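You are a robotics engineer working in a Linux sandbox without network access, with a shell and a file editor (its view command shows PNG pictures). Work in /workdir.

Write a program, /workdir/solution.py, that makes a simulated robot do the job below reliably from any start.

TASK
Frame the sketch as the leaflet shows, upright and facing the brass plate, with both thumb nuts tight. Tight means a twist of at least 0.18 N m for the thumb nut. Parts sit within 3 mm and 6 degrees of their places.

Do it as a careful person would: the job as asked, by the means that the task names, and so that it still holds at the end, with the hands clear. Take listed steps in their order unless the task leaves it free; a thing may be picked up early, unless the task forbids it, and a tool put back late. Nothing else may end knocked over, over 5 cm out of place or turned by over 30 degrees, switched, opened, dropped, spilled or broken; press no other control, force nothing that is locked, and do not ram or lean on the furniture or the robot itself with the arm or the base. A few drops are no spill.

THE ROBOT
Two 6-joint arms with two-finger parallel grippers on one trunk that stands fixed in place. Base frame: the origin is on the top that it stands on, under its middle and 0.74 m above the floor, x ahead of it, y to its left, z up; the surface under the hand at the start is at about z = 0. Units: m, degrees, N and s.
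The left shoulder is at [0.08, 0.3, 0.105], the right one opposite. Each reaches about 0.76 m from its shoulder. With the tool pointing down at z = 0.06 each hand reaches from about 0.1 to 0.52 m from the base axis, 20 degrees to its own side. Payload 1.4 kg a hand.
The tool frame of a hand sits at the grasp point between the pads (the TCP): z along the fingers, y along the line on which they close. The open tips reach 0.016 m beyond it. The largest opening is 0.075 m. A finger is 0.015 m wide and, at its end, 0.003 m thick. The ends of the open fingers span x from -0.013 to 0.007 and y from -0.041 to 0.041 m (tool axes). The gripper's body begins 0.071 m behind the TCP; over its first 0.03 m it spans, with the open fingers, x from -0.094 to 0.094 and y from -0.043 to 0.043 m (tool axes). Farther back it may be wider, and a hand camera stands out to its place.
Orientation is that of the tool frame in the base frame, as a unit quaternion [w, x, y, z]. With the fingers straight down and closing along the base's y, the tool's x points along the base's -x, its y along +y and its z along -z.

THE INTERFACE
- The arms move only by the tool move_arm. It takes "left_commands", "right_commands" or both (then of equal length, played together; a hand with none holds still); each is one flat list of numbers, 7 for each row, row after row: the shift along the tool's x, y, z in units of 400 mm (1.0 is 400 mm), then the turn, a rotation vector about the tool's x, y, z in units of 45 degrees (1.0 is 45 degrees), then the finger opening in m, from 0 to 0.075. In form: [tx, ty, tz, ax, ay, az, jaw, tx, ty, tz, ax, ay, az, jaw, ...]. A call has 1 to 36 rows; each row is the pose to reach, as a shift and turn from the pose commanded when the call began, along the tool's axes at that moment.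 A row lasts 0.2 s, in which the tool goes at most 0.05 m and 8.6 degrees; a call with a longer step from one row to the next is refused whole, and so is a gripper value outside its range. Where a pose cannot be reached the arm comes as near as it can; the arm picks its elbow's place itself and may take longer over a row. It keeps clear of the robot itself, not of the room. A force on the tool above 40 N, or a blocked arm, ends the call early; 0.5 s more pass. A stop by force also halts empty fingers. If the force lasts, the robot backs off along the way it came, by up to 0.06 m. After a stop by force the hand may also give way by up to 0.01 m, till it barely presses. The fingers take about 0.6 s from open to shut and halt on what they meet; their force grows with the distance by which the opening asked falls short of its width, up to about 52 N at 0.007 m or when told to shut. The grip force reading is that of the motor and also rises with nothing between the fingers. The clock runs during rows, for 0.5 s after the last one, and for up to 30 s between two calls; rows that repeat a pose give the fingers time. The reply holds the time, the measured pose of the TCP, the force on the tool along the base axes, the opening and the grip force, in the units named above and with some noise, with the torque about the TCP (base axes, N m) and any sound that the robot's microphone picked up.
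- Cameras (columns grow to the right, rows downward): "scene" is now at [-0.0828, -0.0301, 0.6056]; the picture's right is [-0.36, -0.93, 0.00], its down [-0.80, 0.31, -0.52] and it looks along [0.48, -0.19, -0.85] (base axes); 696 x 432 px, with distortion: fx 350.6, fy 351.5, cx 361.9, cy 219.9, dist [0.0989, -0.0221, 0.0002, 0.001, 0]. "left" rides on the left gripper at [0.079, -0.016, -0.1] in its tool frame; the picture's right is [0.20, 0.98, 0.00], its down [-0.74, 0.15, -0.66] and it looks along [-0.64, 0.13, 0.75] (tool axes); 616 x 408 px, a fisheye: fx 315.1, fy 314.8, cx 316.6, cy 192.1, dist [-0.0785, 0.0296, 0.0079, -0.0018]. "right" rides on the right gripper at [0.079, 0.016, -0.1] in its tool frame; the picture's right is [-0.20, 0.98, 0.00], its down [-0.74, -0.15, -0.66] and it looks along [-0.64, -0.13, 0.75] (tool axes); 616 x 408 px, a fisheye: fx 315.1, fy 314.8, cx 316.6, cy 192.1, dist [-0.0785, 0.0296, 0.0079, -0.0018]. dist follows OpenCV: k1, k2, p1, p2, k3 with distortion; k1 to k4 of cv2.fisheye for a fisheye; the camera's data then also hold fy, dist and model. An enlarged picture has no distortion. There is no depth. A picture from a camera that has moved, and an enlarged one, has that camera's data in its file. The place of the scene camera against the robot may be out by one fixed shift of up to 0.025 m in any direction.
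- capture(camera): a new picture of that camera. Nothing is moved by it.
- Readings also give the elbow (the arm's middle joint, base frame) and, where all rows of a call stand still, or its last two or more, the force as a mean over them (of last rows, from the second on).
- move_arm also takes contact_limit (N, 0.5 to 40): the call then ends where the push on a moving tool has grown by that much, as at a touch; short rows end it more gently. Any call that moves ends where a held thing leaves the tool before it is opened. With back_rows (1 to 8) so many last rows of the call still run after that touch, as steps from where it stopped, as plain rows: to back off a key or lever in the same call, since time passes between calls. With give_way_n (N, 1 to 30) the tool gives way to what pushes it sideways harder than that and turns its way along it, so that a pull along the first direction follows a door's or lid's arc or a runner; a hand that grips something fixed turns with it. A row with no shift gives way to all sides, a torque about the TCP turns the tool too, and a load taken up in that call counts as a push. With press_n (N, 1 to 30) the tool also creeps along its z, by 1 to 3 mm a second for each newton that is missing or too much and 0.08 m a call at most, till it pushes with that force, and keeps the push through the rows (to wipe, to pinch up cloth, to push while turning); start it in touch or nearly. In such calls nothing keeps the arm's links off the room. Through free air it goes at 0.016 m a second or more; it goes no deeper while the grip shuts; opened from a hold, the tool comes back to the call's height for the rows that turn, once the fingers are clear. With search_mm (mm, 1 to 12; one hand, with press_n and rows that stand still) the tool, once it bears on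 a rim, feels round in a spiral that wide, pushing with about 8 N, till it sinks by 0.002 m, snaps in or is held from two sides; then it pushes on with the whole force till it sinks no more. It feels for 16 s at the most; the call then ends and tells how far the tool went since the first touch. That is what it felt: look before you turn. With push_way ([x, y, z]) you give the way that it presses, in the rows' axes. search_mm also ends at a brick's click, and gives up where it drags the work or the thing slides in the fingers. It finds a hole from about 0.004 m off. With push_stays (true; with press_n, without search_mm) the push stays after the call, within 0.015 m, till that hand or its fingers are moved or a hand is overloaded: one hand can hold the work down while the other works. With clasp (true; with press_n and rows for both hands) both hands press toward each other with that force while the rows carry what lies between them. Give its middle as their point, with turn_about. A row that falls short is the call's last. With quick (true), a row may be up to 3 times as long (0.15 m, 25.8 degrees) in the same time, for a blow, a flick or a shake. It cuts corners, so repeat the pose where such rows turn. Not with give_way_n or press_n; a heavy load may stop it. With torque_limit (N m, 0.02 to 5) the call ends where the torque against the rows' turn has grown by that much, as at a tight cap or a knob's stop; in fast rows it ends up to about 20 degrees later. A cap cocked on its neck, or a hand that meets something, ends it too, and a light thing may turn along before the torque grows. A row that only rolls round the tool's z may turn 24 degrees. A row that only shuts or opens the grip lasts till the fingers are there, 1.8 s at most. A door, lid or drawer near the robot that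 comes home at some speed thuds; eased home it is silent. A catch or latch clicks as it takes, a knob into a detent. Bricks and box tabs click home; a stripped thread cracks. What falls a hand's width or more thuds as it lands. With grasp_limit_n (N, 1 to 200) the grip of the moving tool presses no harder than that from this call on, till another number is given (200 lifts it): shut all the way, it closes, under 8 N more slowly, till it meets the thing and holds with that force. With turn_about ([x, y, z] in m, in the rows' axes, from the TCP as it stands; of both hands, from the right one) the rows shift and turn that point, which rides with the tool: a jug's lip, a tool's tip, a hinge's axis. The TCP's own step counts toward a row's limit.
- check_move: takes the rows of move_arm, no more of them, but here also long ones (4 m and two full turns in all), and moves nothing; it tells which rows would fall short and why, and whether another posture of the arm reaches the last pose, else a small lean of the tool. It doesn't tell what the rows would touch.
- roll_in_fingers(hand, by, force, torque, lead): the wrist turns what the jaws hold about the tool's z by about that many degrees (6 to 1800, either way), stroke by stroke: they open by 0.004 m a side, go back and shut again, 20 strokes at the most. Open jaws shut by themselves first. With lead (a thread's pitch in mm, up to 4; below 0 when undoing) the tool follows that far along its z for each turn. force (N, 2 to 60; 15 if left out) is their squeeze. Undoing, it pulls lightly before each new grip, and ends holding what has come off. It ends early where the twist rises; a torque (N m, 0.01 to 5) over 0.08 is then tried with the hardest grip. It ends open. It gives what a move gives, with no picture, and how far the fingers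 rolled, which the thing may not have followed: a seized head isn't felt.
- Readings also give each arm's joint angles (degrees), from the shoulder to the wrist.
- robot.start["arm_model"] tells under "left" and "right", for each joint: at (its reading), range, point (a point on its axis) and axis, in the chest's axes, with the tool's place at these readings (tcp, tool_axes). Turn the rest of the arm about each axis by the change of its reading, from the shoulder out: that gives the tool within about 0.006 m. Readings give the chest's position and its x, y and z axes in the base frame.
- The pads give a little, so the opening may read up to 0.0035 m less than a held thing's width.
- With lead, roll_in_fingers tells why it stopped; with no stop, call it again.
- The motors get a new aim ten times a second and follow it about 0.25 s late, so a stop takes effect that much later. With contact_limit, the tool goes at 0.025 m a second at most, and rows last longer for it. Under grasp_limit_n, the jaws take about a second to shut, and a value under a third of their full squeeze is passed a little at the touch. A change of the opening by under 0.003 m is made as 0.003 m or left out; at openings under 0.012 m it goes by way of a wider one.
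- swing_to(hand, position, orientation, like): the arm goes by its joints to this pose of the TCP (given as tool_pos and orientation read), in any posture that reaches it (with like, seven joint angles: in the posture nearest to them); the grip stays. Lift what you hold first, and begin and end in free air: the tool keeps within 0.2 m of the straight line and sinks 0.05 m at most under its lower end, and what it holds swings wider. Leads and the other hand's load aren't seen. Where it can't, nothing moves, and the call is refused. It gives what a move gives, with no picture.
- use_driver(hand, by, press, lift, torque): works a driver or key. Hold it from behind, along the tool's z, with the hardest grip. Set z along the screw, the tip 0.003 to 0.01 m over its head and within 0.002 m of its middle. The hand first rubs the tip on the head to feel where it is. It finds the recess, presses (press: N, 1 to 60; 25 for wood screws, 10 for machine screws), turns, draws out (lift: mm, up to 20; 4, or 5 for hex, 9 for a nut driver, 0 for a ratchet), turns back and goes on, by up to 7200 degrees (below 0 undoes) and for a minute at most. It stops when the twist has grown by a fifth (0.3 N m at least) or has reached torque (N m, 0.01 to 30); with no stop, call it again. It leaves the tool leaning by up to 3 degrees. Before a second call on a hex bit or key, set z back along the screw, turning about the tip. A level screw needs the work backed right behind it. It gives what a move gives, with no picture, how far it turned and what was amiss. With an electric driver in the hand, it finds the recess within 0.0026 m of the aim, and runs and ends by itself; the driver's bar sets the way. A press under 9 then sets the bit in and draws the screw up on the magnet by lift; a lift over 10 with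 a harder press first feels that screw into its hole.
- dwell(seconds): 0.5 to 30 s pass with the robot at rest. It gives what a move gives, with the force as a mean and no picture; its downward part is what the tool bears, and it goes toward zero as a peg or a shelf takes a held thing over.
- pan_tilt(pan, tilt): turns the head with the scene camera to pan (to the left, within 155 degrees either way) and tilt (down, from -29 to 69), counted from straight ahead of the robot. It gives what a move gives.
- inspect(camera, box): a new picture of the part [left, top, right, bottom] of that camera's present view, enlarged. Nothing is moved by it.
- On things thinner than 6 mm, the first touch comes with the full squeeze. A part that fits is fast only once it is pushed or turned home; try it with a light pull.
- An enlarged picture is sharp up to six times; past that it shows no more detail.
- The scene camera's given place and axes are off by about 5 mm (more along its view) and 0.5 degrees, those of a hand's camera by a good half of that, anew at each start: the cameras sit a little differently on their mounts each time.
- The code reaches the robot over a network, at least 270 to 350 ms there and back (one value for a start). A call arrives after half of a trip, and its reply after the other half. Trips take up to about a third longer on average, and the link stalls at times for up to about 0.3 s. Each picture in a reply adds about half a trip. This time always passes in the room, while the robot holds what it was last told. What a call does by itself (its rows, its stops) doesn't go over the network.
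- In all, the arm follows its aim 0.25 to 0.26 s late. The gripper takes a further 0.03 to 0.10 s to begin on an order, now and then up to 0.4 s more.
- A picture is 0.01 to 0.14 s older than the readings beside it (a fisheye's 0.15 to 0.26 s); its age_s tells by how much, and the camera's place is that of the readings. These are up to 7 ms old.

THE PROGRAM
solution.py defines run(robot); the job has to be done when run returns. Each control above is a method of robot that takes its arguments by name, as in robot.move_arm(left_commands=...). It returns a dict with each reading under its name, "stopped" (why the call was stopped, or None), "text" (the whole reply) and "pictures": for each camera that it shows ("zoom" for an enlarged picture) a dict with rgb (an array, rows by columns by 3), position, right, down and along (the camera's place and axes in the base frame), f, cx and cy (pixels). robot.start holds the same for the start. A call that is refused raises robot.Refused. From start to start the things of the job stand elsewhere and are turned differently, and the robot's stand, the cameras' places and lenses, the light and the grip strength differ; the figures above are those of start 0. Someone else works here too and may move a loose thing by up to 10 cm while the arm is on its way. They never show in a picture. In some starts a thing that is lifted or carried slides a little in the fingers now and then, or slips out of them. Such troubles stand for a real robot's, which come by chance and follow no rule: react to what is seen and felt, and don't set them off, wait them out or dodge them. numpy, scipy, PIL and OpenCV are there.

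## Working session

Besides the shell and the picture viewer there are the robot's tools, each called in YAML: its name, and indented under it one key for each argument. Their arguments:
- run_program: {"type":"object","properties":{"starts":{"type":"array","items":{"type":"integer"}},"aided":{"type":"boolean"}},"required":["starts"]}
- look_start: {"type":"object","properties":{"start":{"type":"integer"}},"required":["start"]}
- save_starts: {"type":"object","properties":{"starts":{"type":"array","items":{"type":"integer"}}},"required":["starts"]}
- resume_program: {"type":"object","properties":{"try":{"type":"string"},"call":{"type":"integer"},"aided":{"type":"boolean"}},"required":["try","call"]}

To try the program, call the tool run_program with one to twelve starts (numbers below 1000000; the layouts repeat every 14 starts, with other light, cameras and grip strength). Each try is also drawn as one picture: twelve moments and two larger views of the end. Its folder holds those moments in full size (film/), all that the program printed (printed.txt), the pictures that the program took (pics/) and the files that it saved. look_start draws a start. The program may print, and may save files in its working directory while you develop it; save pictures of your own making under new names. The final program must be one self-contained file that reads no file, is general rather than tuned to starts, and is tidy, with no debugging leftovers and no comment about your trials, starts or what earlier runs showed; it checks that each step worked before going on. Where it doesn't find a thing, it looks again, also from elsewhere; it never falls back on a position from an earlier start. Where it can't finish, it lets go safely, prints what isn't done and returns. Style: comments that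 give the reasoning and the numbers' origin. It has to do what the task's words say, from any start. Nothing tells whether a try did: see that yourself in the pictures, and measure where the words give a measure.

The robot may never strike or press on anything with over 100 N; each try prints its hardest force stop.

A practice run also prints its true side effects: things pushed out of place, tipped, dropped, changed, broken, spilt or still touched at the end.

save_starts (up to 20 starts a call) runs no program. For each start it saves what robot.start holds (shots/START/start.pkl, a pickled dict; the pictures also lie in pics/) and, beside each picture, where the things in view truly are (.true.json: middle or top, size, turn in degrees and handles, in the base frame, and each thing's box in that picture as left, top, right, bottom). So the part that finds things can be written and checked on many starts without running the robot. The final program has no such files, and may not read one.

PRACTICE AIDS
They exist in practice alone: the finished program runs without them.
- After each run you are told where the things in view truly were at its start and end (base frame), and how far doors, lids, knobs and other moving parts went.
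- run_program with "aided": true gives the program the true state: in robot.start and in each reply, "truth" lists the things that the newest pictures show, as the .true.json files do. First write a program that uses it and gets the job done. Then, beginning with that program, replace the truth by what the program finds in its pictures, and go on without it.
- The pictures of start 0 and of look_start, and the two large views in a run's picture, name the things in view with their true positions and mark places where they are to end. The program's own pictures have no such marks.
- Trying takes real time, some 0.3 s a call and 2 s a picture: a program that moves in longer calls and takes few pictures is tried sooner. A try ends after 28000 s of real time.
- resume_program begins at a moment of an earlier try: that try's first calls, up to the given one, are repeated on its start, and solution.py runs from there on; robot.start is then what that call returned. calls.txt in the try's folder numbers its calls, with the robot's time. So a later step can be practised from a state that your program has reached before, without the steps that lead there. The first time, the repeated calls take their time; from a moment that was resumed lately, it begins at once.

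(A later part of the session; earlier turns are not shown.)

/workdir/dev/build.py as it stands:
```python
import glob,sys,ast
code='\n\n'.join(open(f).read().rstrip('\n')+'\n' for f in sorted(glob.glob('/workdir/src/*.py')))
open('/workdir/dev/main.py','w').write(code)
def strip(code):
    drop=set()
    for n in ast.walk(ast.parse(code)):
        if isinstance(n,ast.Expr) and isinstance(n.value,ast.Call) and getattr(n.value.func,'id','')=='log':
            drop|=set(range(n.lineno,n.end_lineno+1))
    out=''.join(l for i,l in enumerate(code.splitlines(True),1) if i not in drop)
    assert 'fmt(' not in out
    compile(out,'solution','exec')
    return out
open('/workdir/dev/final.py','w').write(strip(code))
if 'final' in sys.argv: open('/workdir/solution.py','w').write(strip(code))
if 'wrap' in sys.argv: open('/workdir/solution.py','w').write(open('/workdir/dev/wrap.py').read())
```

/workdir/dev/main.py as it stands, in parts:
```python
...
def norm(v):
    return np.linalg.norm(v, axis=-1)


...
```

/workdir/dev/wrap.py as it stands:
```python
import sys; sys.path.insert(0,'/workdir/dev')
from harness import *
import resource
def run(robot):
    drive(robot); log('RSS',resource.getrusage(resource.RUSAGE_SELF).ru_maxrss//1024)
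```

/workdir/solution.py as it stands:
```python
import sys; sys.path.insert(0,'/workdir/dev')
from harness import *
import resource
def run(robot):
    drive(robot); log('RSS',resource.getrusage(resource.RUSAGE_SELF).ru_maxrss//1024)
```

```bash
cd /workdir; R=$(ls runs | tail -1 | cut -c1-3); dev/sm $R 150 10; dev/tw2 $R
```

```text
== 073_start218: 22 47 86 138 169 199 244 329 403 545 597  [732 1095s] RS
      1 [254 559s] move_arm | stopped in row 7 (right hand): the held thing left the tool; the comma [0.268, 0.1434, 0.0554] | right joints allow a turn about
      1 [254 559s] TROUBLE stopped in row 7 (right hand): the held thing left the tool; the commanded pose is now the measured one
      1 [281 590s] move_arm | stopped in row 7 (right hand): the held thing left the tool; the comma [0.2707, 0.1482, 0.0521] | right joints allow a turn abou
      1 [281 590s] TROUBLE stopped in row 7 (right hand): the held thing left the tool; the commanded pose is now the measured one
      1 [730 1093s] DONE
== 073_start221: 26 140 260 325 356 391 429 466 523 652 691  [829 1147s] RS
      1 [827 1145s] DONE
== 073_start222: 23 64 145 202 238 271 307 356 413 542 590  [718 1103s] RS
      1 [549 895s] TROUBLE the thumb nut isn't where it was
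      1 [717 1102s] DONE
== 073_start223: 22 48 102 158 194 226 261 312 379 521 558  [684 1075s] RS
      1 [683 1074s] DONE
== 073_start224: 24 65 150 205 239 271 302 419 459 609 649  [803 1142s] RS
      1 [801 1140s] DONE
== 073_start225: 24 30 134 254 290 323 354 396 487 620 709  [844 1217s] RS
      1 [422 649s] move_arm | stopped in row 10 (right hand): the held thing left the tool; the comm [0.2871, -0.4026, 0.0631] | right joints allow a turn abo
      1 [422 649s] TROUBLE stopped in row 10 (right hand): the held thing left the tool; the commanded pose is now the measured one
      1 [635 948s] move_arm | stopped in row 8 (right hand): the held thing left the tool; the comma [0.2456, -0.4353, 0.0542] | right joints allow a turn abo
      1 [635 948s] TROUBLE stopped in row 8 (right hand): the held thing left the tool; the commanded pose is now the measured one
      1 [842 1215s] DONE
== 073_start226: 24 86 176 269 300 341 380 493 557 692 743  [880 1178s] RS
      1 [878 1177s] DONE
== 073_start227: 24 55 111 187 217 257 287 376 421 571 637  [776 1201s] RS
      1 [582 958s] TROUBLE the thumb nut isn't where it was
      1 [774 1198s] DONE
== 073_start228: 23 50 147 247 277 313 350 388 500 651 740  [875 1201s] RS
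      1 [873 1199s] DONE
== 073_start229: 24 118 192 251 289 319 357 383 466 607 682  [821 1224s] RS
      1 [820 1223s] DONE
== 073_start230: 23 139 212 276 313 362 397 428 501 671 730  [875 1240s] RS
      1 [66 248s] move_arm | stopped in row 11 (right hand): the held thing left the tool; the comm [0.2301, 0.0362, 0.0616] | right joints allow a turn about
      1 [66 248s] TROUBLE stopped in row 11 (right hand): the held thing left the tool; the commanded pose is now the measured one
      1 [873 1238s] DONE
073_start218 0.19,0.3,0.44 (15.5) t6.03| 0.22,0.32,0.5 (16.2) t5.78| 
073_start221 0.26,0.32,0.53 (16.3) t5.67| 0.12,0.31,0.28 (15.7) t5.67| 0.14,0.01,0.37 (14.7) t6.14| 
073_start222 0.18,0.29,0.45 (16.9) t5.67| 0.2,0.27,0.41 (17.2) t5.67| 
073_start223 0.15,0.3,0.41 (17.2) t5.83| 0.07,0.31,0.35 (16.4) t5.67| 
073_start224 0.14,0.27,0.43 (17.6) t5.83| 0.16,0.32,0.5 (14.5) t6.04| 
073_start225 0.16,0.3,0.45 (13.8) t5.96| 0.18,0.34,0.43 (14.9) t5.96| 
073_start226 0.17,0.35,0.47 (17.5) t5.78| 0.21,0.34,0.49 (15.7) t5.78| 
073_start227 0.26,0.32,0.46 (14.3) t6.04| 0.15,0.18,0.19 (16.3) t5.67| 0.21,0.24,0.46 (14.0) t6.14| 
073_start228 0.12,0.31,0.53 (16.3) t5.83| 0.15,0.32,0.37 (18.0) t5.78| 
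073_start229 0.17,0.34,0.48 (15.1) t5.83| 0.21,0.36,0.48 (15.6) t5.78| 
073_start230 0.04,0.4,0.36 (14.4) t6.14| 0.2,0.42,0.35 (14.4) t6.03| 
```

```bash
cd /workdir && python dev/build.py final && python dev/lint.py; wc solution.py; grep -n "log(\|fmt(\|open(\|np.load\|pickle\|truth\|imread\|imwrite" solution.py | head -20; grep -n "^import\|^from" solution.py
```

```text
  2499  15706 126608 solution.py
596:        self.log = np.log(self.plain + 8)
9:import contextlib
10:import functools
11:import itertools
12:from dataclasses import dataclass
14:import cv2
15:import numpy as np
16:from scipy.ndimage import gaussian_filter1d
17:from scipy.optimize import linprog
18:from scipy.spatial.distance import cdist
19:from scipy.spatial.transform import Rotation
```

run_program:
  starts: [300,301,302,303,304,305,306,307,308,309,310]
  aided: false

```text
start 300: the program ran to its end; ended at 2125 s after 946 calls; force stops 0; side effects: none; picture: runs/074_start300/film.png
truly, at the start (base frame, m): frame base middle [0.202, -0.179, 0.073], turned -87.0 degrees; frame side middle [0.219, -0.386, 0.051], turned 120.0 degrees; frame side middle [0.282, -0.356, 0.051], turned -87.0 degrees; ball and cone sketch middle [0.37, -0.124, 0.053], turned -93.0 degrees; window mount middle [0.33, -0.122, 0.053], turned -93.0 degrees; acrylic pane middle [0.29, -0.12, 0.053], turned -93.0 degrees; top rail middle [0.231, 0.046, 0.007], turned -162.0 degrees; thumb nut middle [0.363, -0.361, 0.009], turned 43.0 degrees; thumb nut middle [0.096, -0.126, 0.009], turned -74.0 degrees; manikin chest middle [0.301, 0.26, 0.05], turned -90.0 degrees; manikin thigh middle [0.301, 0.375, 0.05], turned -90.0 degrees; framing leaflet middle [0.551, -0.222, 0.133],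 turned -97.0 degrees; manikin forearm middle [0.231, 0.297, 0.052], turned -90.0 degrees; manikin shin middle [0.238, 0.375, 0.05], turned -90.0 degrees; manikin forearm middle [0.231, 0.227, 0.052], turned -90.0 degrees; peg board middle [0.233, 0.3, 0.021], turned -90.0 degrees
truly, at the end (base frame, m): frame base middle [0.187, -0.043, 0.073], turned -85.0 degrees; frame side middle [0.194, -0.119, 0.067], turned -86.0 degrees; frame side middle [0.18, 0.033, 0.067], turned 96.0 degrees; ball and cone sketch middle [0.198, -0.041, 0.068], turned -85.0 degrees; window mount middle [0.187, -0.043, 0.068], turned -85.0 degrees; acrylic pane middle [0.176, -0.044, 0.068], turned -85.0 degrees; top rail middle [0.186, -0.043, 0.125], turned -85.0 degrees; thumb nut middle [0.194, -0.121, 0.141], turned 115.0 degrees; thumb nut middle [0.179, 0.036, 0.141], turned -161.0 degrees; manikin chest middle [0.301, 0.26, 0.05], turned -90.0 degrees; manikin thigh middle [0.301, 0.375, 0.05], turned -90.0 degrees; manikin forearm middle [0.231, 0.297, 0.052], turned -90.0 degrees; manikin shin middle [0.238, 0.375, 0.05], turned -90.0 degrees; manikin forearm middle [0.231, 0.227, 0.052], turned -90.0 degrees; peg board middle [0.233, 0.3, 0.021], turned -90.0 degrees; manikin leaflet middle [0.519, 0.49, 0.133], turned -90.0 degrees
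stopped in row 9 (right hand): the held thing left the tool; the commanded pose is now the measured one; trying again
stopped in row 5 (right hand): the held thing left the tool; the commanded pose is now the measured one; trying again

start 301: the program ran to its end; ended at 1710 s after 884 calls; force stops 0; side effects: none; picture: runs/074_start301/film.png
truly, at the start (base frame, m): frame base middle [0.128, -0.119, 0.073], turned 2.0 degrees; frame side middle [0.241, -0.263, 0.051], turned 152.0 degrees; frame side middle [0.42, -0.328, 0.051], turned 4.0 degrees; ball and cone sketch middle [0.434, -0.106, 0.053], turned -108.0 degrees; window mount middle [0.396, -0.093, 0.053], turned -108.0 degrees; acrylic pane middle [0.358, -0.081, 0.053], turned -108.0 degrees; top rail middle [0.342, 0.107, 0.007], turned -41.0 degrees; thumb nut middle [0.27, -0.136, 0.009], turned -8.0 degrees; manikin chest middle [0.351, 0.31, 0.05], turned -90.0 degrees; manikin forearm middle [0.281, 0.277, 0.052], turned -90.0 degrees; manikin forearm middle [0.281, 0.347, 0.052], turned -90.0 degrees; manikin thigh middle [0.351, 0.425, 0.05], turned -90.0 degrees; peg board middle [0.283, 0.35, 0.021], turned -90.0 degrees; manikin shin middle [0.288, 0.425, 0.05], turned -90.0 degrees; manikin upper arm middle [0.213, 0.313, 0.033], turned -90.0 degrees; sheet rack middle [0.394, -0.093, 0.012], turned -108.0 degrees
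truly, at the end (base frame, m): frame base middle [0.159, -0.016, 0.073], turned -88.0 degrees; frame side middle [0.161, -0.092, 0.067], turned -89.0 degrees; frame side middle [0.156, 0.06, 0.067], turned 93.0 degrees; ball and cone sketch middle [0.17, -0.015, 0.068], turned -88.0 degrees; window mount middle [0.159, -0.016, 0.068], turned -88.0 degrees; acrylic pane middle [0.148, -0.016, 0.068], turned -88.0 degrees; top rail middle [0.158, -0.015, 0.125], turned -88.0 degrees; thumb nut middle [0.156, 0.063, 0.141], turned 2.0 degrees; thumb nut middle [0.162, -0.095, 0.141], turned 145.0 degrees; manikin chest middle [0.351, 0.31, 0.05], turned -90.0 degrees; manikin forearm middle [0.281, 0.277, 0.052], turned -90.0 degrees; manikin forearm middle [0.281, 0.347, 0.052], turned -90.0 degrees; manikin thigh middle [0.351, 0.425, 0.05], turned -90.0 degrees; peg board middle [0.283, 0.35, 0.021], turned -90.0 degrees; manikin shin middle [0.288, 0.425, 0.05], turned -90.0 degrees; manikin upper arm middle [0.213, 0.313, 0.033], turned -90.0 degrees

start 302: the program ran to its end; ended at 1939 s after 819 calls; force stops 0; side effects: none; picture: runs/074_start302/film.png
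truly, at the start (base frame, m): frame base middle [0.174, -0.122, 0.073], turned -144.0 degrees; frame side middle [0.363, -0.299, 0.051], turned 34.0 degrees; frame side middle [0.424, -0.243, 0.051], turned 13.0 degrees; ball and cone sketch middle [0.411, -0.089, 0.053], turned -87.0 degrees; window mount middle [0.371, -0.091, 0.053], turned -87.0 degrees; acrylic pane middle [0.331, -0.094, 0.053], turned -87.0 degrees; top rail middle [0.264, 0.147, 0.007], turned -9.0 degrees; thumb nut middle [0.235, -0.301, 0.009], turned -58.0 degrees; thumb nut middle [0.292, -0.272, 0.009], turned 122.0 degrees; manikin chest middle [0.351, 0.41, 0.05], turned -90.0 degrees; manikin forearm middle [0.281, 0.377, 0.052], turned -90.0 degrees; manikin forearm middle [0.281, 0.447, 0.052], turned -90.0 degrees; framing leaflet middle [0.575, -0.176, 0.133], turned -87.0 degrees; peg board middle [0.283, 0.45, 0.021], turned -90.0 degrees; sheet rack middle [0.369, -0.092, 0.012], turned -87.0 degrees; manikin upper arm middle [0.213, 0.413, 0.033], turned -90.0 degrees
truly, at the end (base frame, m): frame base middle [0.171, -0.044, 0.073], turned -139.0 degrees; frame side middle [0.229, 0.006, 0.067], turned 40.0 degrees; frame side middle [0.114, -0.094, 0.067], turned -138.0 degrees; ball and cone sketch middle [0.179, -0.053, 0.068], turned -139.0 degrees; window mount middle [0.172, -0.044, 0.068], turned -139.0 degrees; acrylic pane middle [0.164, -0.036, 0.068], turned -139.0 degrees; top rail middle [0.171, -0.044, 0.125], turned 41.0 degrees; thumb nut middle [0.112, -0.096, 0.141], turned -7.0 degrees; thumb nut middle [0.231, 0.007, 0.141], turned 129.0 degrees; manikin shin middle [0.288, 0.525, 0.05], turned -90.0 degrees; manikin forearm middle [0.281, 0.447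, 0.052], turned -90.0 degrees; manikin upper arm middle [0.213, 0.413, 0.033], turned -90.0 degrees; manikin forearm middle [0.281, 0.377, 0.052], turned -90.0 degrees; manikin thigh middle [0.351, 0.525, 0.05], turned -90.0 degrees; peg board middle [0.283, 0.45, 0.021], turned -90.0 degrees; manikin chest middle [0.351, 0.41, 0.05], turned -90.0 degrees
stopped in row 12 (right hand): the held thing left the tool; the commanded pose is now the measured one; trying again
the top rail isn't where it was; trying again

start 303: the program ran to its end; ended at 1815 s after 772 calls; force stops 0; side effects: none; picture: runs/074_start303/film.png
truly, at the start (base frame, m): frame base middle [0.098, -0.477, 0.073], turned -154.0 degrees; frame side middle [0.227, -0.316, 0.051], turned -16.0 degrees; frame side middle [0.405, -0.376, 0.051], turned 152.0 degrees; ball and cone sketch middle [0.431, -0.246, 0.053], turned -84.0 degrees; window mount middle [0.391, -0.25, 0.053], turned -84.0 degrees; acrylic pane middle [0.352, -0.254, 0.053], turned -84.0 degrees; top rail middle [0.263, -0.06, 0.007], turned 52.0 degrees; thumb nut middle [0.285, -0.249, 0.009], turned 156.0 degrees; thumb nut middle [0.284, -0.392, 0.009], turned 85.0 degrees; manikin thigh middle [0.351, 0.325, 0.05], turned -90.0 degrees; manikin chest middle [0.351, 0.21, 0.05], turned -90.0 degrees; sheet rack middle [0.389, -0.25, 0.012], turned -84.0 degrees; manikin shin middle [0.288, 0.325, 0.05], turned -90.0 degrees; manikin forearm middle [0.281, 0.247, 0.052], turned -90.0 degrees; peg board middle [0.283, 0.25, 0.021], turned -90.0 degrees; manikin forearm middle [0.281, 0.177, 0.052], turned -90.0 degrees
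truly, at the end (base frame, m): frame base middle [0.264, -0.109, 0.073], turned -110.0 degrees; frame side middle [0.237, -0.18, 0.067], turned -111.0 degrees; frame side middle [0.29, -0.038, 0.067], turned 71.0 degrees; ball and cone sketch middle [0.275, -0.112, 0.068], turned -110.0 degrees; window mount middle [0.264, -0.109, 0.068], turned -110.0 degrees; acrylic pane middle [0.254, -0.105, 0.068], turned -110.0 degrees; top rail middle [0.263, -0.108, 0.125], turned 69.0 degrees; thumb nut middle [0.236, -0.183, 0.141], turned 92.0 degrees; thumb nut middle [0.291, -0.035, 0.141], turned 137.0 degrees; manikin thigh middle [0.351, 0.325, 0.05], turned -90.0 degrees; manikin chest middle [0.351, 0.21, 0.05], turned -90.0 degrees; manikin shin middle [0.288, 0.325, 0.05], turned -90.0 degrees; manikin forearm middle [0.281, 0.247, 0.052], turned -90.0 degrees; peg board middle [0.283, 0.25, 0.021], turned -90.0 degrees; manikin forearm middle [0.281, 0.177, 0.052], turned -90.0 degrees; manikin upper arm middle [0.213, 0.213, 0.033], turned -90.0 degrees
the thumb nut isn't where it was; trying again

start 304: the program ran to its end; ended at 1655 s after 730 calls; force stops 0; side effects: none; picture: runs/074_start304/film.png
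truly, at the start (base frame, m): frame base middle [0.159, -0.002, 0.073], turned -68.0 degrees; frame side middle [0.129, -0.394, 0.051], turned 55.0 degrees; frame side middle [0.179, -0.459, 0.051], turned -10.0 degrees; ball and cone sketch middle [0.403, -0.247, 0.053], turned -85.0 degrees; window mount middle [0.368, -0.25, 0.053], turned -85.0 degrees; acrylic pane middle [0.328, -0.253, 0.053], turned -85.0 degrees; top rail middle [0.292, -0.04, 0.007], turned -98.0 degrees; thumb nut middle [0.255, -0.284, 0.009], turned 93.0 degrees; thumb nut middle [0.278, -0.416, 0.009], turned 83.0 degrees; manikin chest middle [0.351, 0.26, 0.05], turned -90.0 degrees; manikin thigh middle [0.351, 0.375, 0.05], turned -90.0 degrees; sheet rack middle [0.366, -0.25, 0.012], turned -85.0 degrees; manikin forearm middle [0.281, 0.297, 0.052], turned -90.0 degrees; manikin forearm middle [0.281, 0.227, 0.052], turned -90.0 degrees; manikin shin middle [0.288, 0.375, 0.05], turned -90.0 degrees; peg board middle [0.283, 0.3, 0.021], turned -90.0 degrees
truly, at the end (base frame, m): frame base middle [0.141, -0.025, 0.073], turned -79.0 degrees; frame side middle [0.155, -0.1, 0.067], turned -79.0 degrees; frame side middle [0.127, 0.05, 0.067], turned 101.0 degrees; ball and cone sketch middle [0.152, -0.024, 0.068], turned -80.0 degrees; window mount middle [0.141, -0.025, 0.068], turned -80.0 degrees; acrylic pane middle [0.13, -0.026, 0.068], turned -80.0 degrees; top rail middle [0.141, -0.025, 0.125], turned -80.0 degrees; thumb nut middle [0.155, -0.103, 0.141], turned 81.0 degrees; thumb nut middle [0.126, 0.053, 0.141], turned -176.0 degrees; manikin chest middle [0.351, 0.26, 0.05], turned -90.0 degrees; manikin thigh middle [0.351, 0.375, 0.05], turned -90.0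 degrees; manikin forearm middle [0.281, 0.297, 0.052], turned -90.0 degrees; manikin shin middle [0.288, 0.375, 0.05], turned -90.0 degrees; manikin forearm middle [0.281, 0.227, 0.052], turned -90.0 degrees; peg board middle [0.283, 0.3, 0.021], turned -90.0 degrees; manikin upper arm middle [0.213, 0.263, 0.033], turned -90.0 degrees
the base has slid down in the fingers; trying again
the thumb nut isn't where it was; trying again

start 305: the program ran to its end; ended at 1890 s after 995 calls; force stops 0; side effects: none; picture: runs/074_start305/film.png
truly, at the start (base frame, m): frame base middle [0.378, -0.45, 0.073], turned -101.0 degrees; frame side middle [0.249, -0.407, 0.051], turned 87.0 degrees; frame side middle [0.171, -0.445, 0.051], turned 64.0 degrees; ball and cone sketch middle [0.415, -0.197, 0.053], turned -107.0 degrees; window mount middle [0.382, -0.186, 0.053], turned -107.0 degrees; acrylic pane middle [0.344, -0.175, 0.053], turned -107.0 degrees; top rail middle [0.131, -0.124, 0.007], turned 21.0 degrees; thumb nut middle [0.216, -0.243, 0.009], turned 114.0 degrees; thumb nut middle [0.27, -0.493, 0.009], turned 30.0 degrees; manikin thigh middle [0.351, 0.325, 0.05], turned -90.0 degrees; manikin chest middle [0.351, 0.21, 0.05], turned -90.0 degrees; manikin shin middle [0.288, 0.325, 0.05], turned -90.0 degrees; manikin forearm middle [0.281, 0.247, 0.052], turned -90.0 degrees; peg board middle [0.283, 0.25, 0.021], turned -90.0 degrees; manikin forearm middle [0.281, 0.177, 0.052], turned -90.0 degrees; manikin upper arm middle [0.213, 0.213, 0.033], turned -90.0 degrees
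truly, at the end (base frame, m): frame base middle [0.249, -0.087, 0.073], turned -108.0 degrees; frame side middle [0.272, -0.014, 0.067], turned 73.0 degrees; frame side middle [0.225, -0.159, 0.067], turned -107.0 degrees; ball and cone sketch middle [0.259, -0.09, 0.068], turned -108.0 degrees; window mount middle [0.249, -0.087, 0.068], turned -108.0 degrees; acrylic pane middle [0.238, -0.084, 0.068], turned -108.0 degrees; top rail middle [0.248, -0.086, 0.125], turned 72.0 degrees; thumb nut middle [0.224, -0.162, 0.141], turned -178.0 degrees; thumb nut middle [0.273, -0.012, 0.141], turned 168.0 degrees; manikin thigh middle [0.351, 0.325, 0.05], turned -90.0 degrees; manikin chest middle [0.351, 0.21, 0.05], turned -90.0 degrees; manikin shin middle [0.288, 0.325, 0.05], turned -90.0 degrees; manikin forearm middle [0.281, 0.247, 0.052], turned -90.0 degrees; peg board middle [0.283, 0.25, 0.021], turned -90.0 degrees; manikin forearm middle [0.281, 0.177, 0.052], turned -90.0 degrees; manikin upper arm middle [0.213, 0.213, 0.033], turned -90.0 degrees
stopped in row 5 (right hand): the held thing left the tool; the commanded pose is now the measured one; trying again
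stopped in row 12 (right hand): the held thing left the tool; the commanded pose is now the measured one; trying again

start 306: the program ran to its end; ended at 1609 s after 702 calls; force stops 0; side effects: none; picture: runs/074_start306/film.png
truly, at the start (base frame, m): frame base middle [0.201, -0.204, 0.073], turned -89.0 degrees; frame side middle [0.221, -0.051, 0.051], turned 113.0 degrees; frame side middle [0.108, -0.141, 0.051], turned -176.0 degrees; ball and cone sketch middle [0.377, -0.148, 0.053], turned -93.0 degrees; window mount middle [0.337, -0.147, 0.053], turned -93.0 degrees; acrylic pane middle [0.297, -0.145, 0.053], turned -93.0 degrees; top rail middle [0.168, 0.085, 0.007], turned 21.0 degrees; thumb nut middle [0.356, -0.273, 0.009], turned -49.0 degrees; thumb nut middle [0.26, -0.418, 0.009], turned 142.0 degrees; manikin chest middle [0.301, 0.26, 0.05], turned -90.0 degrees; manikin thigh middle [0.301, 0.375, 0.05], turned -90.0 degrees; manikin forearm middle [0.231, 0.297, 0.052], turned -90.0 degrees; manikin shin middle [0.238, 0.375, 0.05], turned -90.0 degrees; manikin forearm middle [0.231, 0.227, 0.052], turned -90.0 degrees; sheet rack middle [0.335, -0.147, 0.012], turned -93.0 degrees; peg board middle [0.233, 0.3, 0.021], turned -90.0 degrees
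truly, at the end (base frame, m): frame base middle [0.207, -0.084, 0.073], turned -90.0 degrees; frame side middle [0.208, -0.008, 0.067], turned 90.0 degrees; frame side middle [0.206, -0.16, 0.067], turned -91.0 degrees; ball and cone sketch middle [0.218, -0.084, 0.068], turned -91.0 degrees; window mount middle [0.207, -0.083, 0.068], turned -91.0 degrees; acrylic pane middle [0.196, -0.083, 0.068], turned -91.0 degrees; top rail middle [0.207, -0.084, 0.125], turned 89.0 degrees; thumb nut middle [0.208, -0.005, 0.141], turned 5.0 degrees; thumb nut middle [0.206, -0.163, 0.141], turned -153.0 degrees; manikin chest middle [0.301, 0.26, 0.05], turned -90.0 degrees; manikin thigh middle [0.301, 0.375, 0.05], turned -90.0 degrees; manikin forearm middle [0.231, 0.297, 0.052], turned -90.0 degrees; manikin shin middle [0.238, 0.375, 0.05], turned -90.0 degrees; manikin forearm middle [0.231, 0.227, 0.052], turned -90.0 degrees; peg board middle [0.233, 0.3, 0.021], turned -90.0 degrees; manikin leaflet middle [0.519, 0.49, 0.133], turned -90.0 degrees

start 307: the program ran to its end; ended at 1901 s after 815 calls; force stops 0; side effects: none; picture: runs/074_start307/film.png
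truly, at the start (base frame, m): frame base middle [0.19, -0.1, 0.073], turned -99.0 degrees; frame side middle [0.329, -0.316, 0.051], turned -21.0 degrees; frame side middle [0.389, -0.367, 0.051], turned -34.0 degrees; ball and cone sketch middle [0.384, -0.115, 0.053], turned -73.0 degrees; window mount middle [0.346, -0.126, 0.053], turned -73.0 degrees; acrylic pane middle [0.308, -0.138, 0.053], turned -73.0 degrees; top rail middle [0.247, 0.132, 0.007], turned 163.0 degrees; thumb nut middle [0.1, -0.073, 0.009], turned 51.0 degrees; thumb nut middle [0.281, -0.276, 0.009], turned 174.0 degrees; manikin chest middle [0.301, 0.36, 0.05], turned -90.0 degrees; framing leaflet middle [0.552, -0.213, 0.133], turned -88.0 degrees; manikin forearm middle [0.231, 0.327, 0.052], turned -90.0 degrees; manikin forearm middle [0.231, 0.397, 0.052], turned -90.0 degrees; sheet rack middle [0.344, -0.127, 0.012], turned -73.0 degrees; manikin thigh middle [0.301, 0.475, 0.05], turned -90.0 degrees; peg board middle [0.233, 0.4, 0.021], turned -90.0 degrees
truly, at the end (base frame, m): frame base middle [0.214, -0.036, 0.073], turned -99.0 degrees; frame side middle [0.227, 0.039, 0.067], turned 81.0 degrees; frame side middle [0.202, -0.111, 0.067], turned -98.0 degrees; ball and cone sketch middle [0.225, -0.038, 0.068], turned -100.0 degrees; window mount middle [0.214, -0.037, 0.068], turned -100.0 degrees; acrylic pane middle [0.203, -0.035, 0.068], turned -100.0 degrees; top rail middle [0.214, -0.036, 0.125], turned -100.0 degrees; thumb nut middle [0.201, -0.114, 0.141], turned -63.0 degrees; thumb nut middle [0.227, 0.042, 0.141], turned -174.0 degrees; manikin chest middle [0.301, 0.36, 0.05], turned -90.0 degrees; manikin forearm middle [0.231, 0.327, 0.052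], turned -90.0 degrees; manikin forearm middle [0.231, 0.397, 0.052], turned -90.0 degrees; manikin thigh middle [0.301, 0.475, 0.05], turned -90.0 degrees; peg board middle [0.233, 0.4, 0.021], turned -90.0 degrees; manikin shin middle [0.238, 0.475, 0.05], turned -90.0 degrees; sheet rack middle [0.344, -0.127, 0.012], turned -74.0 degrees
stopped in row 6 (right hand): the held thing left the tool; the commanded pose is now the measured one; trying again
stopped in row 9 (right hand): the held thing left the tool; the commanded pose is now the measured one; trying again

start 308: the program ran to its end; ended at 2240 s after 1006 calls; force stops 0; side effects: none; picture: runs/074_start308/film.png
truly, at the start (base frame, m): frame base middle [0.248, -0.14, 0.073], turned -89.0 degrees; frame side middle [0.163, -0.452, 0.051], turned -73.0 degrees; frame side middle [0.151, -0.144, 0.018], turned 126.0 degrees; ball and cone sketch middle [0.419, -0.072, 0.053], turned -84.0 degrees; window mount middle [0.379, -0.076, 0.053], turned -84.0 degrees; acrylic pane middle [0.34, -0.08, 0.053], turned -84.0 degrees; top rail middle [0.186, 0.103, 0.007], turned -9.0 degrees; thumb nut middle [0.113, -0.113, 0.009], turned -145.0 degrees; thumb nut middle [0.361, -0.305, 0.009], turned 15.0 degrees; manikin chest middle [0.351, 0.31, 0.05], turned -90.0 degrees; manikin forearm middle [0.281, 0.277, 0.052], turned -90.0 degrees; manikin forearm middle [0.281, 0.347, 0.052], turned -90.0 degrees; manikin thigh middle [0.351, 0.425, 0.05], turned -90.0 degrees; peg board middle [0.283, 0.35, 0.021], turned -90.0 degrees; manikin shin middle [0.288, 0.425, 0.05], turned -90.0 degrees; manikin upper arm middle [0.213, 0.313, 0.033], turned -90.0 degrees
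truly, at the end (base frame, m): frame base middle [0.211, -0.08, 0.073], turned -112.0 degrees; frame side middle [0.239, -0.01, 0.067], turned 69.0 degrees; frame side middle [0.183, -0.151, 0.067], turned -112.0 degrees; ball and cone sketch middle [0.222, -0.084, 0.068], turned -111.0 degrees; window mount middle [0.212, -0.08, 0.068], turned -111.0 degrees; acrylic pane middle [0.201, -0.076, 0.068], turned -111.0 degrees; top rail middle [0.211, -0.081, 0.125], turned 68.0 degrees; thumb nut middle [0.182, -0.154, 0.141], turned 135.0 degrees; thumb nut middle [0.24, -0.007, 0.141], turned 34.0 degrees; manikin chest middle [0.351, 0.31, 0.05], turned -90.0 degrees; manikin forearm middle [0.281, 0.277, 0.052], turned -90.0 degrees; manikin forearm middle [0.281, 0.347, 0.052], turned -90.0 degrees; manikin thigh middle [0.351, 0.425, 0.05], turned -90.0 degrees; peg board middle [0.283, 0.35, 0.021], turned -90.0 degrees; manikin shin middle [0.288, 0.425, 0.05], turned -90.0 degrees; manikin upper arm middle [0.213, 0.313, 0.033], turned -90.0 degrees
the side doesn't go home; trying again
the side doesn't go home; trying again

start 309: the program ran to its end; ended at 1593 s after 731 calls; force stops 0; side effects: none; picture: runs/074_start309/film.png
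truly, at the start (base frame, m): frame base middle [0.252, -0.126, 0.073], turned -91.0 degrees; frame side middle [0.225, -0.462, 0.051], turned -70.0 degrees; frame side middle [0.159, -0.19, 0.051], turned 119.0 degrees; ball and cone sketch middle [0.41, -0.13, 0.053], turned -90.0 degrees; window mount middle [0.37, -0.13, 0.053], turned -90.0 degrees; acrylic pane middle [0.33, -0.13, 0.053], turned -90.0 degrees; top rail middle [0.246, 0.094, 0.007], turned 103.0 degrees; thumb nut middle [0.428, -0.281, 0.009], turned -163.0 degrees; thumb nut middle [0.285, -0.401, 0.009], turned -113.0 degrees; manikin chest middle [0.351, 0.31, 0.05], turned -90.0 degrees; manikin forearm middle [0.281, 0.277, 0.052], turned -90.0 degrees; manikin forearm middle [0.281, 0.347, 0.052], turned -90.0 degrees; sheet rack middle [0.368, -0.13, 0.012], turned -90.0 degrees; manikin thigh middle [0.351, 0.425, 0.05], turned -90.0 degrees; peg board middle [0.283, 0.35, 0.021], turned -90.0 degrees; manikin shin middle [0.288, 0.425, 0.05], turned -90.0 degrees
truly, at the end (base frame, m): frame base middle [0.251, -0.125, 0.073], turned -92.0 degrees; frame side middle [0.254, -0.049, 0.067], turned 90.0 degrees; frame side middle [0.249, -0.201, 0.067], turned -93.0 degrees; ball and cone sketch middle [0.262, -0.125, 0.068], turned -92.0 degrees; window mount middle [0.251, -0.125, 0.068], turned -92.0 degrees; acrylic pane middle [0.24, -0.125, 0.068], turned -92.0 degrees; top rail middle [0.251, -0.126, 0.125], turned 88.0 degrees; thumb nut middle [0.249, -0.204, 0.141], turned -126.0 degrees; thumb nut middle [0.254, -0.046, 0.141], turned -47.0 degrees; manikin chest middle [0.351, 0.31, 0.05], turned -90.0 degrees; manikin forearm middle [0.281, 0.277, 0.052], turned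 -90.0 degrees; manikin forearm middle [0.281, 0.347, 0.052], turned -90.0 degrees; manikin thigh middle [0.351, 0.425, 0.05], turned -90.0 degrees; peg board middle [0.283, 0.35, 0.021], turned -90.0 degrees; manikin shin middle [0.288, 0.425, 0.05], turned -90.0 degrees; manikin upper arm middle [0.213, 0.313, 0.033], turned -90.0 degrees

start 310: the program ran to its end; ended at 1778 s after 832 calls; force stops 0; side effects: none; picture: runs/074_start310/film.png
truly, at the start (base frame, m): frame base middle [0.167, -0.143, 0.073], turned 97.0 degrees; frame side middle [0.201, -0.331, 0.051], turned 18.0 degrees; frame side middle [0.37, -0.305, 0.051], turned -101.0 degrees; ball and cone sketch middle [0.412, -0.08, 0.053], turned -99.0 degrees; window mount middle [0.372, -0.074, 0.053], turned -99.0 degrees; acrylic pane middle [0.333, -0.068, 0.053], turned -99.0 degrees; top rail middle [0.291, 0.148, 0.007], turned -23.0 degrees; thumb nut middle [0.332, -0.226, 0.009], turned 137.0 degrees; thumb nut middle [0.19, 0.019, 0.009], turned 31.0 degrees; manikin chest middle [0.351, 0.41, 0.05], turned -90.0 degrees; manikin forearm middle [0.281, 0.377, 0.052], turned -90.0 degrees; manikin forearm middle [0.281, 0.447, 0.052], turned -90.0 degrees; peg board middle [0.283, 0.45, 0.021], turned -90.0 degrees; manikin upper arm middle [0.213, 0.413, 0.033], turned -90.0 degrees; manikin thigh middle [0.351, 0.525, 0.05], turned -90.0 degrees; sheet rack middle [0.37, -0.074, 0.012], turned -99.0 degrees
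truly, at the end (base frame, m): frame base middle [0.177, -0.041, 0.073], turned -129.0 degrees; frame side middle [0.129, -0.1, 0.067], turned -129.0 degrees; frame side middle [0.225, 0.018, 0.067], turned 51.0 degrees; ball and cone sketch middle [0.185, -0.049, 0.068], turned -129.0 degrees; window mount middle [0.177, -0.041, 0.068], turned -129.0 degrees; acrylic pane middle [0.168, -0.034, 0.068], turned -129.0 degrees; top rail middle [0.176, -0.041, 0.125], turned 51.0 degrees; thumb nut middle [0.127, -0.102, 0.141], turned 136.0 degrees; thumb nut middle [0.227, 0.02, 0.141], turned 18.0 degrees; manikin shin middle [0.288, 0.525, 0.05], turned -90.0 degrees; manikin forearm middle [0.281, 0.447, 0.052], turned -90.0 degrees; manikin upper arm middle [0.213, 0.413, 0.033], turned -90.0 degrees; manikin forearm middle [0.281, 0.377, 0.052], turned -90.0 degrees; manikin thigh middle [0.351, 0.525, 0.05], turned -90.0 degrees; peg board middle [0.283, 0.45, 0.021], turned -90.0 degrees; manikin chest middle [0.351, 0.41, 0.05], turned -90.0 degrees
the top rail isn't where it was; trying again
```

```bash
cd /workdir; for d in runs/074_start*; do echo "== $d"; cat $d/printed.txt | cut -c1-200 | head -12; done; ls runs/074_start300 runs/074_start300/film
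```

```text
== runs/074_start300
stopped in row 9 (right hand): the held thing left the tool; the commanded pose is now the measured one; trying again
stopped in row 5 (right hand): the held thing left the tool; the commanded pose is now the measured one; trying again
== runs/074_start301
== runs/074_start302
stopped in row 12 (right hand): the held thing left the tool; the commanded pose is now the measured one; trying again
the top rail isn't where it was; trying again
== runs/074_start303
the thumb nut isn't where it was; trying again
== runs/074_start304
the base has slid down in the fingers; trying again
the thumb nut isn't where it was; trying again
== runs/074_start305
stopped in row 5 (right hand): the held thing left the tool; the commanded pose is now the measured one; trying again
stopped in row 12 (right hand): the held thing left the tool; the commanded pose is now the measured one; trying again
== runs/074_start306
== runs/074_start307
stopped in row 6 (right hand): the held thing left the tool; the commanded pose is now the measured one; trying again
stopped in row 9 (right hand): the held thing left the tool; the commanded pose is now the measured one; trying again
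== runs/074_start308
the side doesn't go home; trying again
the side doesn't go home; trying again
== runs/074_start309
== runs/074_start310
the top rail isn't where it was; trying again
runs/074_start300:
calls.txt
film
film.png
pics
printed.txt
solution.py

runs/074_start300/film:
00_0s.png
01_50s.png
02_116s.png
03_198s.png
04_327s.png
05_535s.png
06_833s.png
07_1033s.png
08_1168s.png
09_1442s.png
10_1764s.png
11_2125s.png
```

View /workdir/runs/074_start308/film.png

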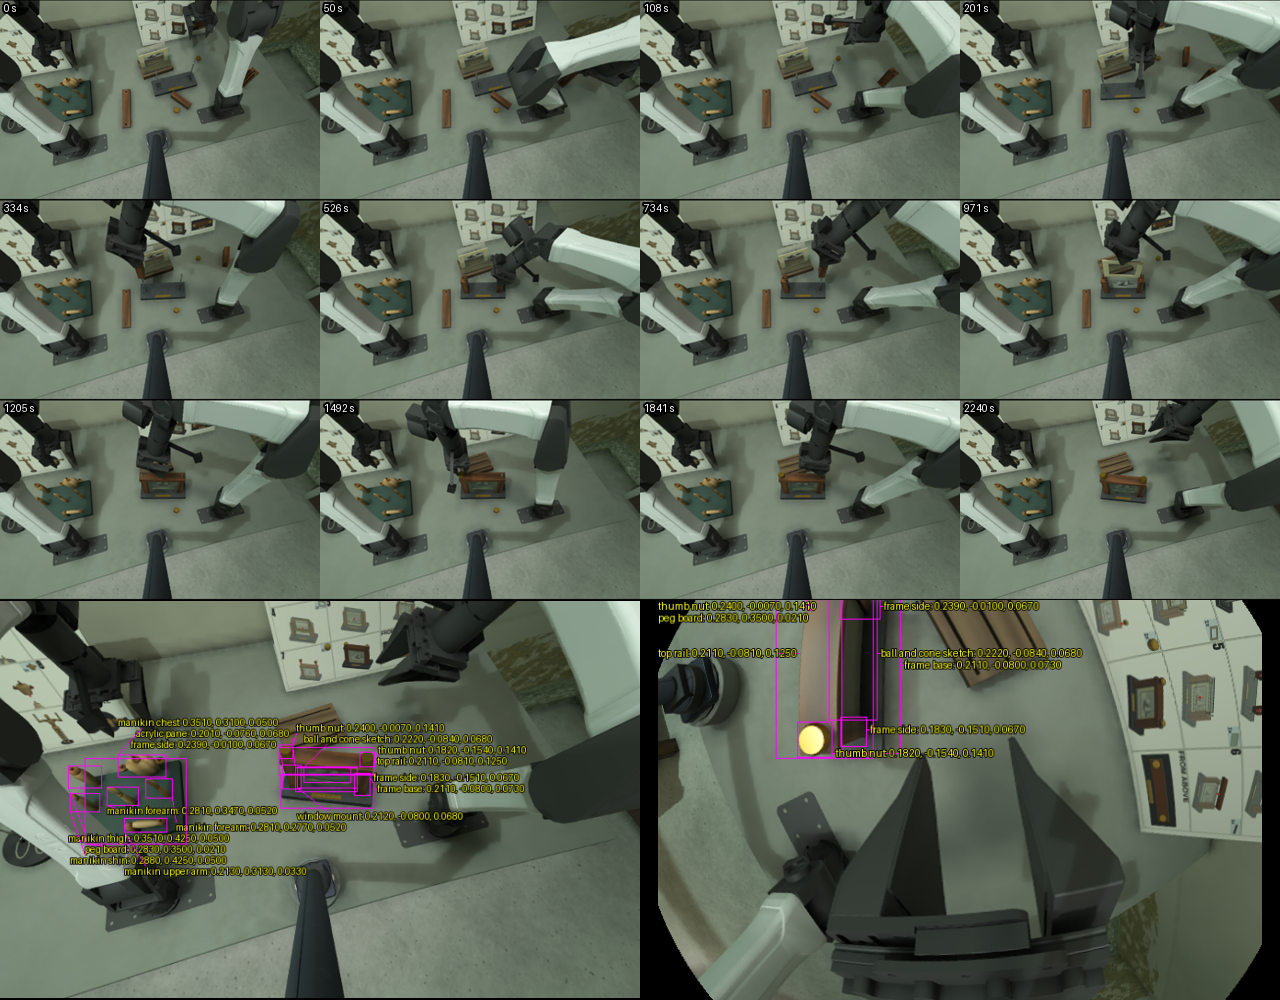

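```bash
cd /workdir && cat > dev/measure.py <<'EOF'
import numpy as np, sys
# start: base, side, side, sketch, mount, pane, rail, nut, nut  (x, y, z, yaw), copied from the run's reply
def report(D):
    for s, P in D.items():
        P = np.array(P, float); b = P[0]; a = np.radians(b[3])
        u = np.array([np.cos(a), np.sin(a)]); v = np.array([-u[1], u[0]])
        loc = np.array([[(p[:2]-b[:2])@u, (p[:2]-b[:2])@v, p[2]] for p in P[1:]])
        want = np.array([[np.sign(loc[0,0])*.076,0,.067],[np.sign(loc[1,0])*.076,0,.067],[0,.011,.068],[0,0,.068],[0,-.011,.068],[0,0,.125],[np.sign(loc[6,0])*.079,0,.141],[np.sign(loc[7,0])*.079,0,.141]])
        err = np.linalg.norm(loc-want, axis=1)*1000
        w = lambda d, m: abs((d+m/2) % m - m/2)
        ang = [w(P[i,3]-b[3]-(0 if loc[i-1,0]>0 else 180), 360) for i in (1,2)] + [w(P[i,3]-b[3],360) for i in (3,4,5)] + [w(P[6,3]-b[3],180)]
        print(s, 'worst mm %.1f' % err.max(), 'worst deg %.0f' % max(ang), np.round(err,1))
D = {
300:[(.187,-.043,.073,-85),(.194,-.119,.067,-86),(.18,.033,.067,96),(.198,-.041,.068,-85),(.187,-.043,.068,-85),(.176,-.044,.068,-85),(.186,-.043,.125,-85),(.194,-.121,.141,0),(.179,.036,.141,0)],
301:[(.159,-.016,.073,-88),(.161,-.092,.067,-89),(.156,.06,.067,93),(.17,-.015,.068,-88),(.159,-.016,.068,-88),(.148,-.016,.068,-88),(.158,-.015,.125,-88),(.156,.063,.141,0),(.162,-.095,.141,0)],
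302:[(.171,-.044,.073,-139),(.229,.006,.067,40),(.114,-.094,.067,-138),(.179,-.053,.068,-139),(.172,-.044,.068,-139),(.164,-.036,.068,-139),(.171,-.044,.125,41),(.112,-.096,.141,0),(.231,.007,.141,0)],
303:[(.264,-.109,.073,-110),(.237,-.18,.067,-111),(.29,-.038,.067,71),(.275,-.112,.068,-110),(.264,-.109,.068,-110),(.254,-.105,.068,-110),(.263,-.108,.125,69),(.236,-.183,.141,0),(.291,-.035,.141,0)],
304:[(.141,-.025,.073,-79),(.155,-.1,.067,-79),(.127,.05,.067,101),(.152,-.024,.068,-80),(.141,-.025,.068,-80),(.13,-.026,.068,-80),(.141,-.025,.125,-80),(.155,-.103,.141,0),(.126,.053,.141,0)],
305:[(.249,-.087,.073,-108),(.272,-.014,.067,73),(.225,-.159,.067,-107),(.259,-.09,.068,-108),(.249,-.087,.068,-108),(.238,-.084,.068,-108),(.248,-.086,.125,72),(.224,-.162,.141,0),(.273,-.012,.141,0)],
306:[(.207,-.084,.073,-90),(.208,-.008,.067,90),(.206,-.16,.067,-91),(.218,-.084,.068,-91),(.207,-.083,.068,-91),(.196,-.083,.068,-91),(.207,-.084,.125,89),(.208,-.005,.141,0),(.206,-.163,.141,0)],
307:[(.214,-.036,.073,-99),(.227,.039,.067,81),(.202,-.111,.067,-98),(.225,-.038,.068,-100),(.214,-.037,.068,-100),(.203,-.035,.068,-100),(.214,-.036,.125,-100),(.201,-.114,.141,0),(.227,.042,.141,0)],
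308:[(.211,-.08,.073,-112),(.239,-.01,.067,69),(.183,-.151,.067,-112),(.222,-.084,.068,-111),(.212,-.08,.068,-111),(.201,-.076,.068,-111),(.211,-.081,.125,68),(.182,-.154,.141,0),(.24,-.007,.141,0)],
309:[(.251,-.125,.073,-92),(.254,-.049,.067,90),(.249,-.201,.067,-93),(.262,-.125,.068,-92),(.251,-.125,.068,-92),(.24,-.125,.068,-92),(.251,-.126,.125,88),(.249,-.204,.141,0),(.254,-.046,.141,0)],
310:[(.177,-.041,.073,-129),(.129,-.1,.067,-129),(.225,.018,.067,51),(.185,-.049,.068,-129),(.177,-.041,.068,-129),(.168,-.034,.068,-129),(.176,-.041,.125,51),(.127,-.102,.141,0),(.227,.02,.141,0)],
}
if __name__ == '__main__': report(D)
EOF
python dev/measure.py
for s in 300 305; do grep -n "inspect\|pan_tilt" runs/074_start$s/calls.txt | tail -5 | cut -c1-160; ls runs/074_start$s/pics | grep -v json | tail -8; done
```

```text
300 worst mm 1.2 worst deg 1 [0.5 0.5 1.  0.  0.1 1.  0.7 1.2]
301 worst mm 1.4 worst deg 1 [0.7 0.4 0.6 0.  0.4 1.4 0.2 0.2]
302 worst mm 1.0 worst deg 1 [0.7 0.4 1.  1.  0.4 0.  0.6 0.9]
303 worst mm 1.4 worst deg 1 [1.1 0.4 1.  0.  0.4 1.4 1.  0.2]
304 worst mm 1.2 worst deg 1 [0.6 0.6 1.1 0.  1.1 0.  1.2 0.5]
305 worst mm 1.4 worst deg 1 [0.9 0.6 0.6 0.  0.7 1.4 0.6 0.4]
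306 worst mm 1.0 worst deg 1 [1. 1. 0. 1. 1. 0. 1. 1.]
307 worst mm 1.1 worst deg 1 [1.1 0.1 0.3 1.  0.7 0.  0.6 0.6]
308 worst mm 1.0 worst deg 1 [0.7 0.7 0.8 1.  0.2 1.  1.  0.6]
309 worst mm 1.0 worst deg 2 [0.4 0.7 0.4 0.  0.4 1.  0.8 0.2]
310 worst mm 1.2 worst deg 0 [0.2 0.2 1.2 0.  0.5 1.  0.5 0.5]
936:936 2100.7 s inspect
938:938 2103.9 s inspect
942:942 2112.3 s inspect
943:943 2113.1 s inspect
944:944 2114.0 s inspect
950_zoom.png
958_zoom.png
966_zoom.png
974_zoom.png
992_zoom.png
995_zoom.png
997_zoom.png
999_zoom.png
986:986 1872.6 s inspect
988:988 1875.8 s inspect
992:992 1883.8 s inspect
993:993 1884.6 s inspect
994:994 1885.3 s inspect
937_zoom.png
945_zoom.png
953_zoom.png
962_zoom.png
970_zoom.png
978_zoom.png
986_zoom.png
995_zoom.png
```

```bash
cd /workdir && python - <<'EOF'
import glob, cv2, numpy as np, os
tiles=[]
for d in sorted(glob.glob('runs/074_start*')):
    fs=sorted(glob.glob(d+'/pics/*_zoom.png'), key=lambda f:int(os.path.basename(f).split('_')[0]))
    im=cv2.imread(fs[-1]); 
    h,w=im.shape[:2]; s=min(400/w,300/h); im=cv2.resize(im,(int(w*s),int(h*s)),interpolation=cv2.INTER_AREA)
    t=np.zeros((300,400,3),np.uint8); t[:im.shape[0],:im.shape[1]]=im
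    cv2.putText(t,d[-3:],(4,18),0,.6,(0,255,255),2); tiles.append(t)
while len(tiles)%4: tiles.append(np.zeros_like(tiles[0]))
cv2.imwrite('/tmp/ends074.png',np.vstack([np.hstack(tiles[i:i+4]) for i in range(0,len(tiles),4)]))
EOF
```

```text
(no output)
```

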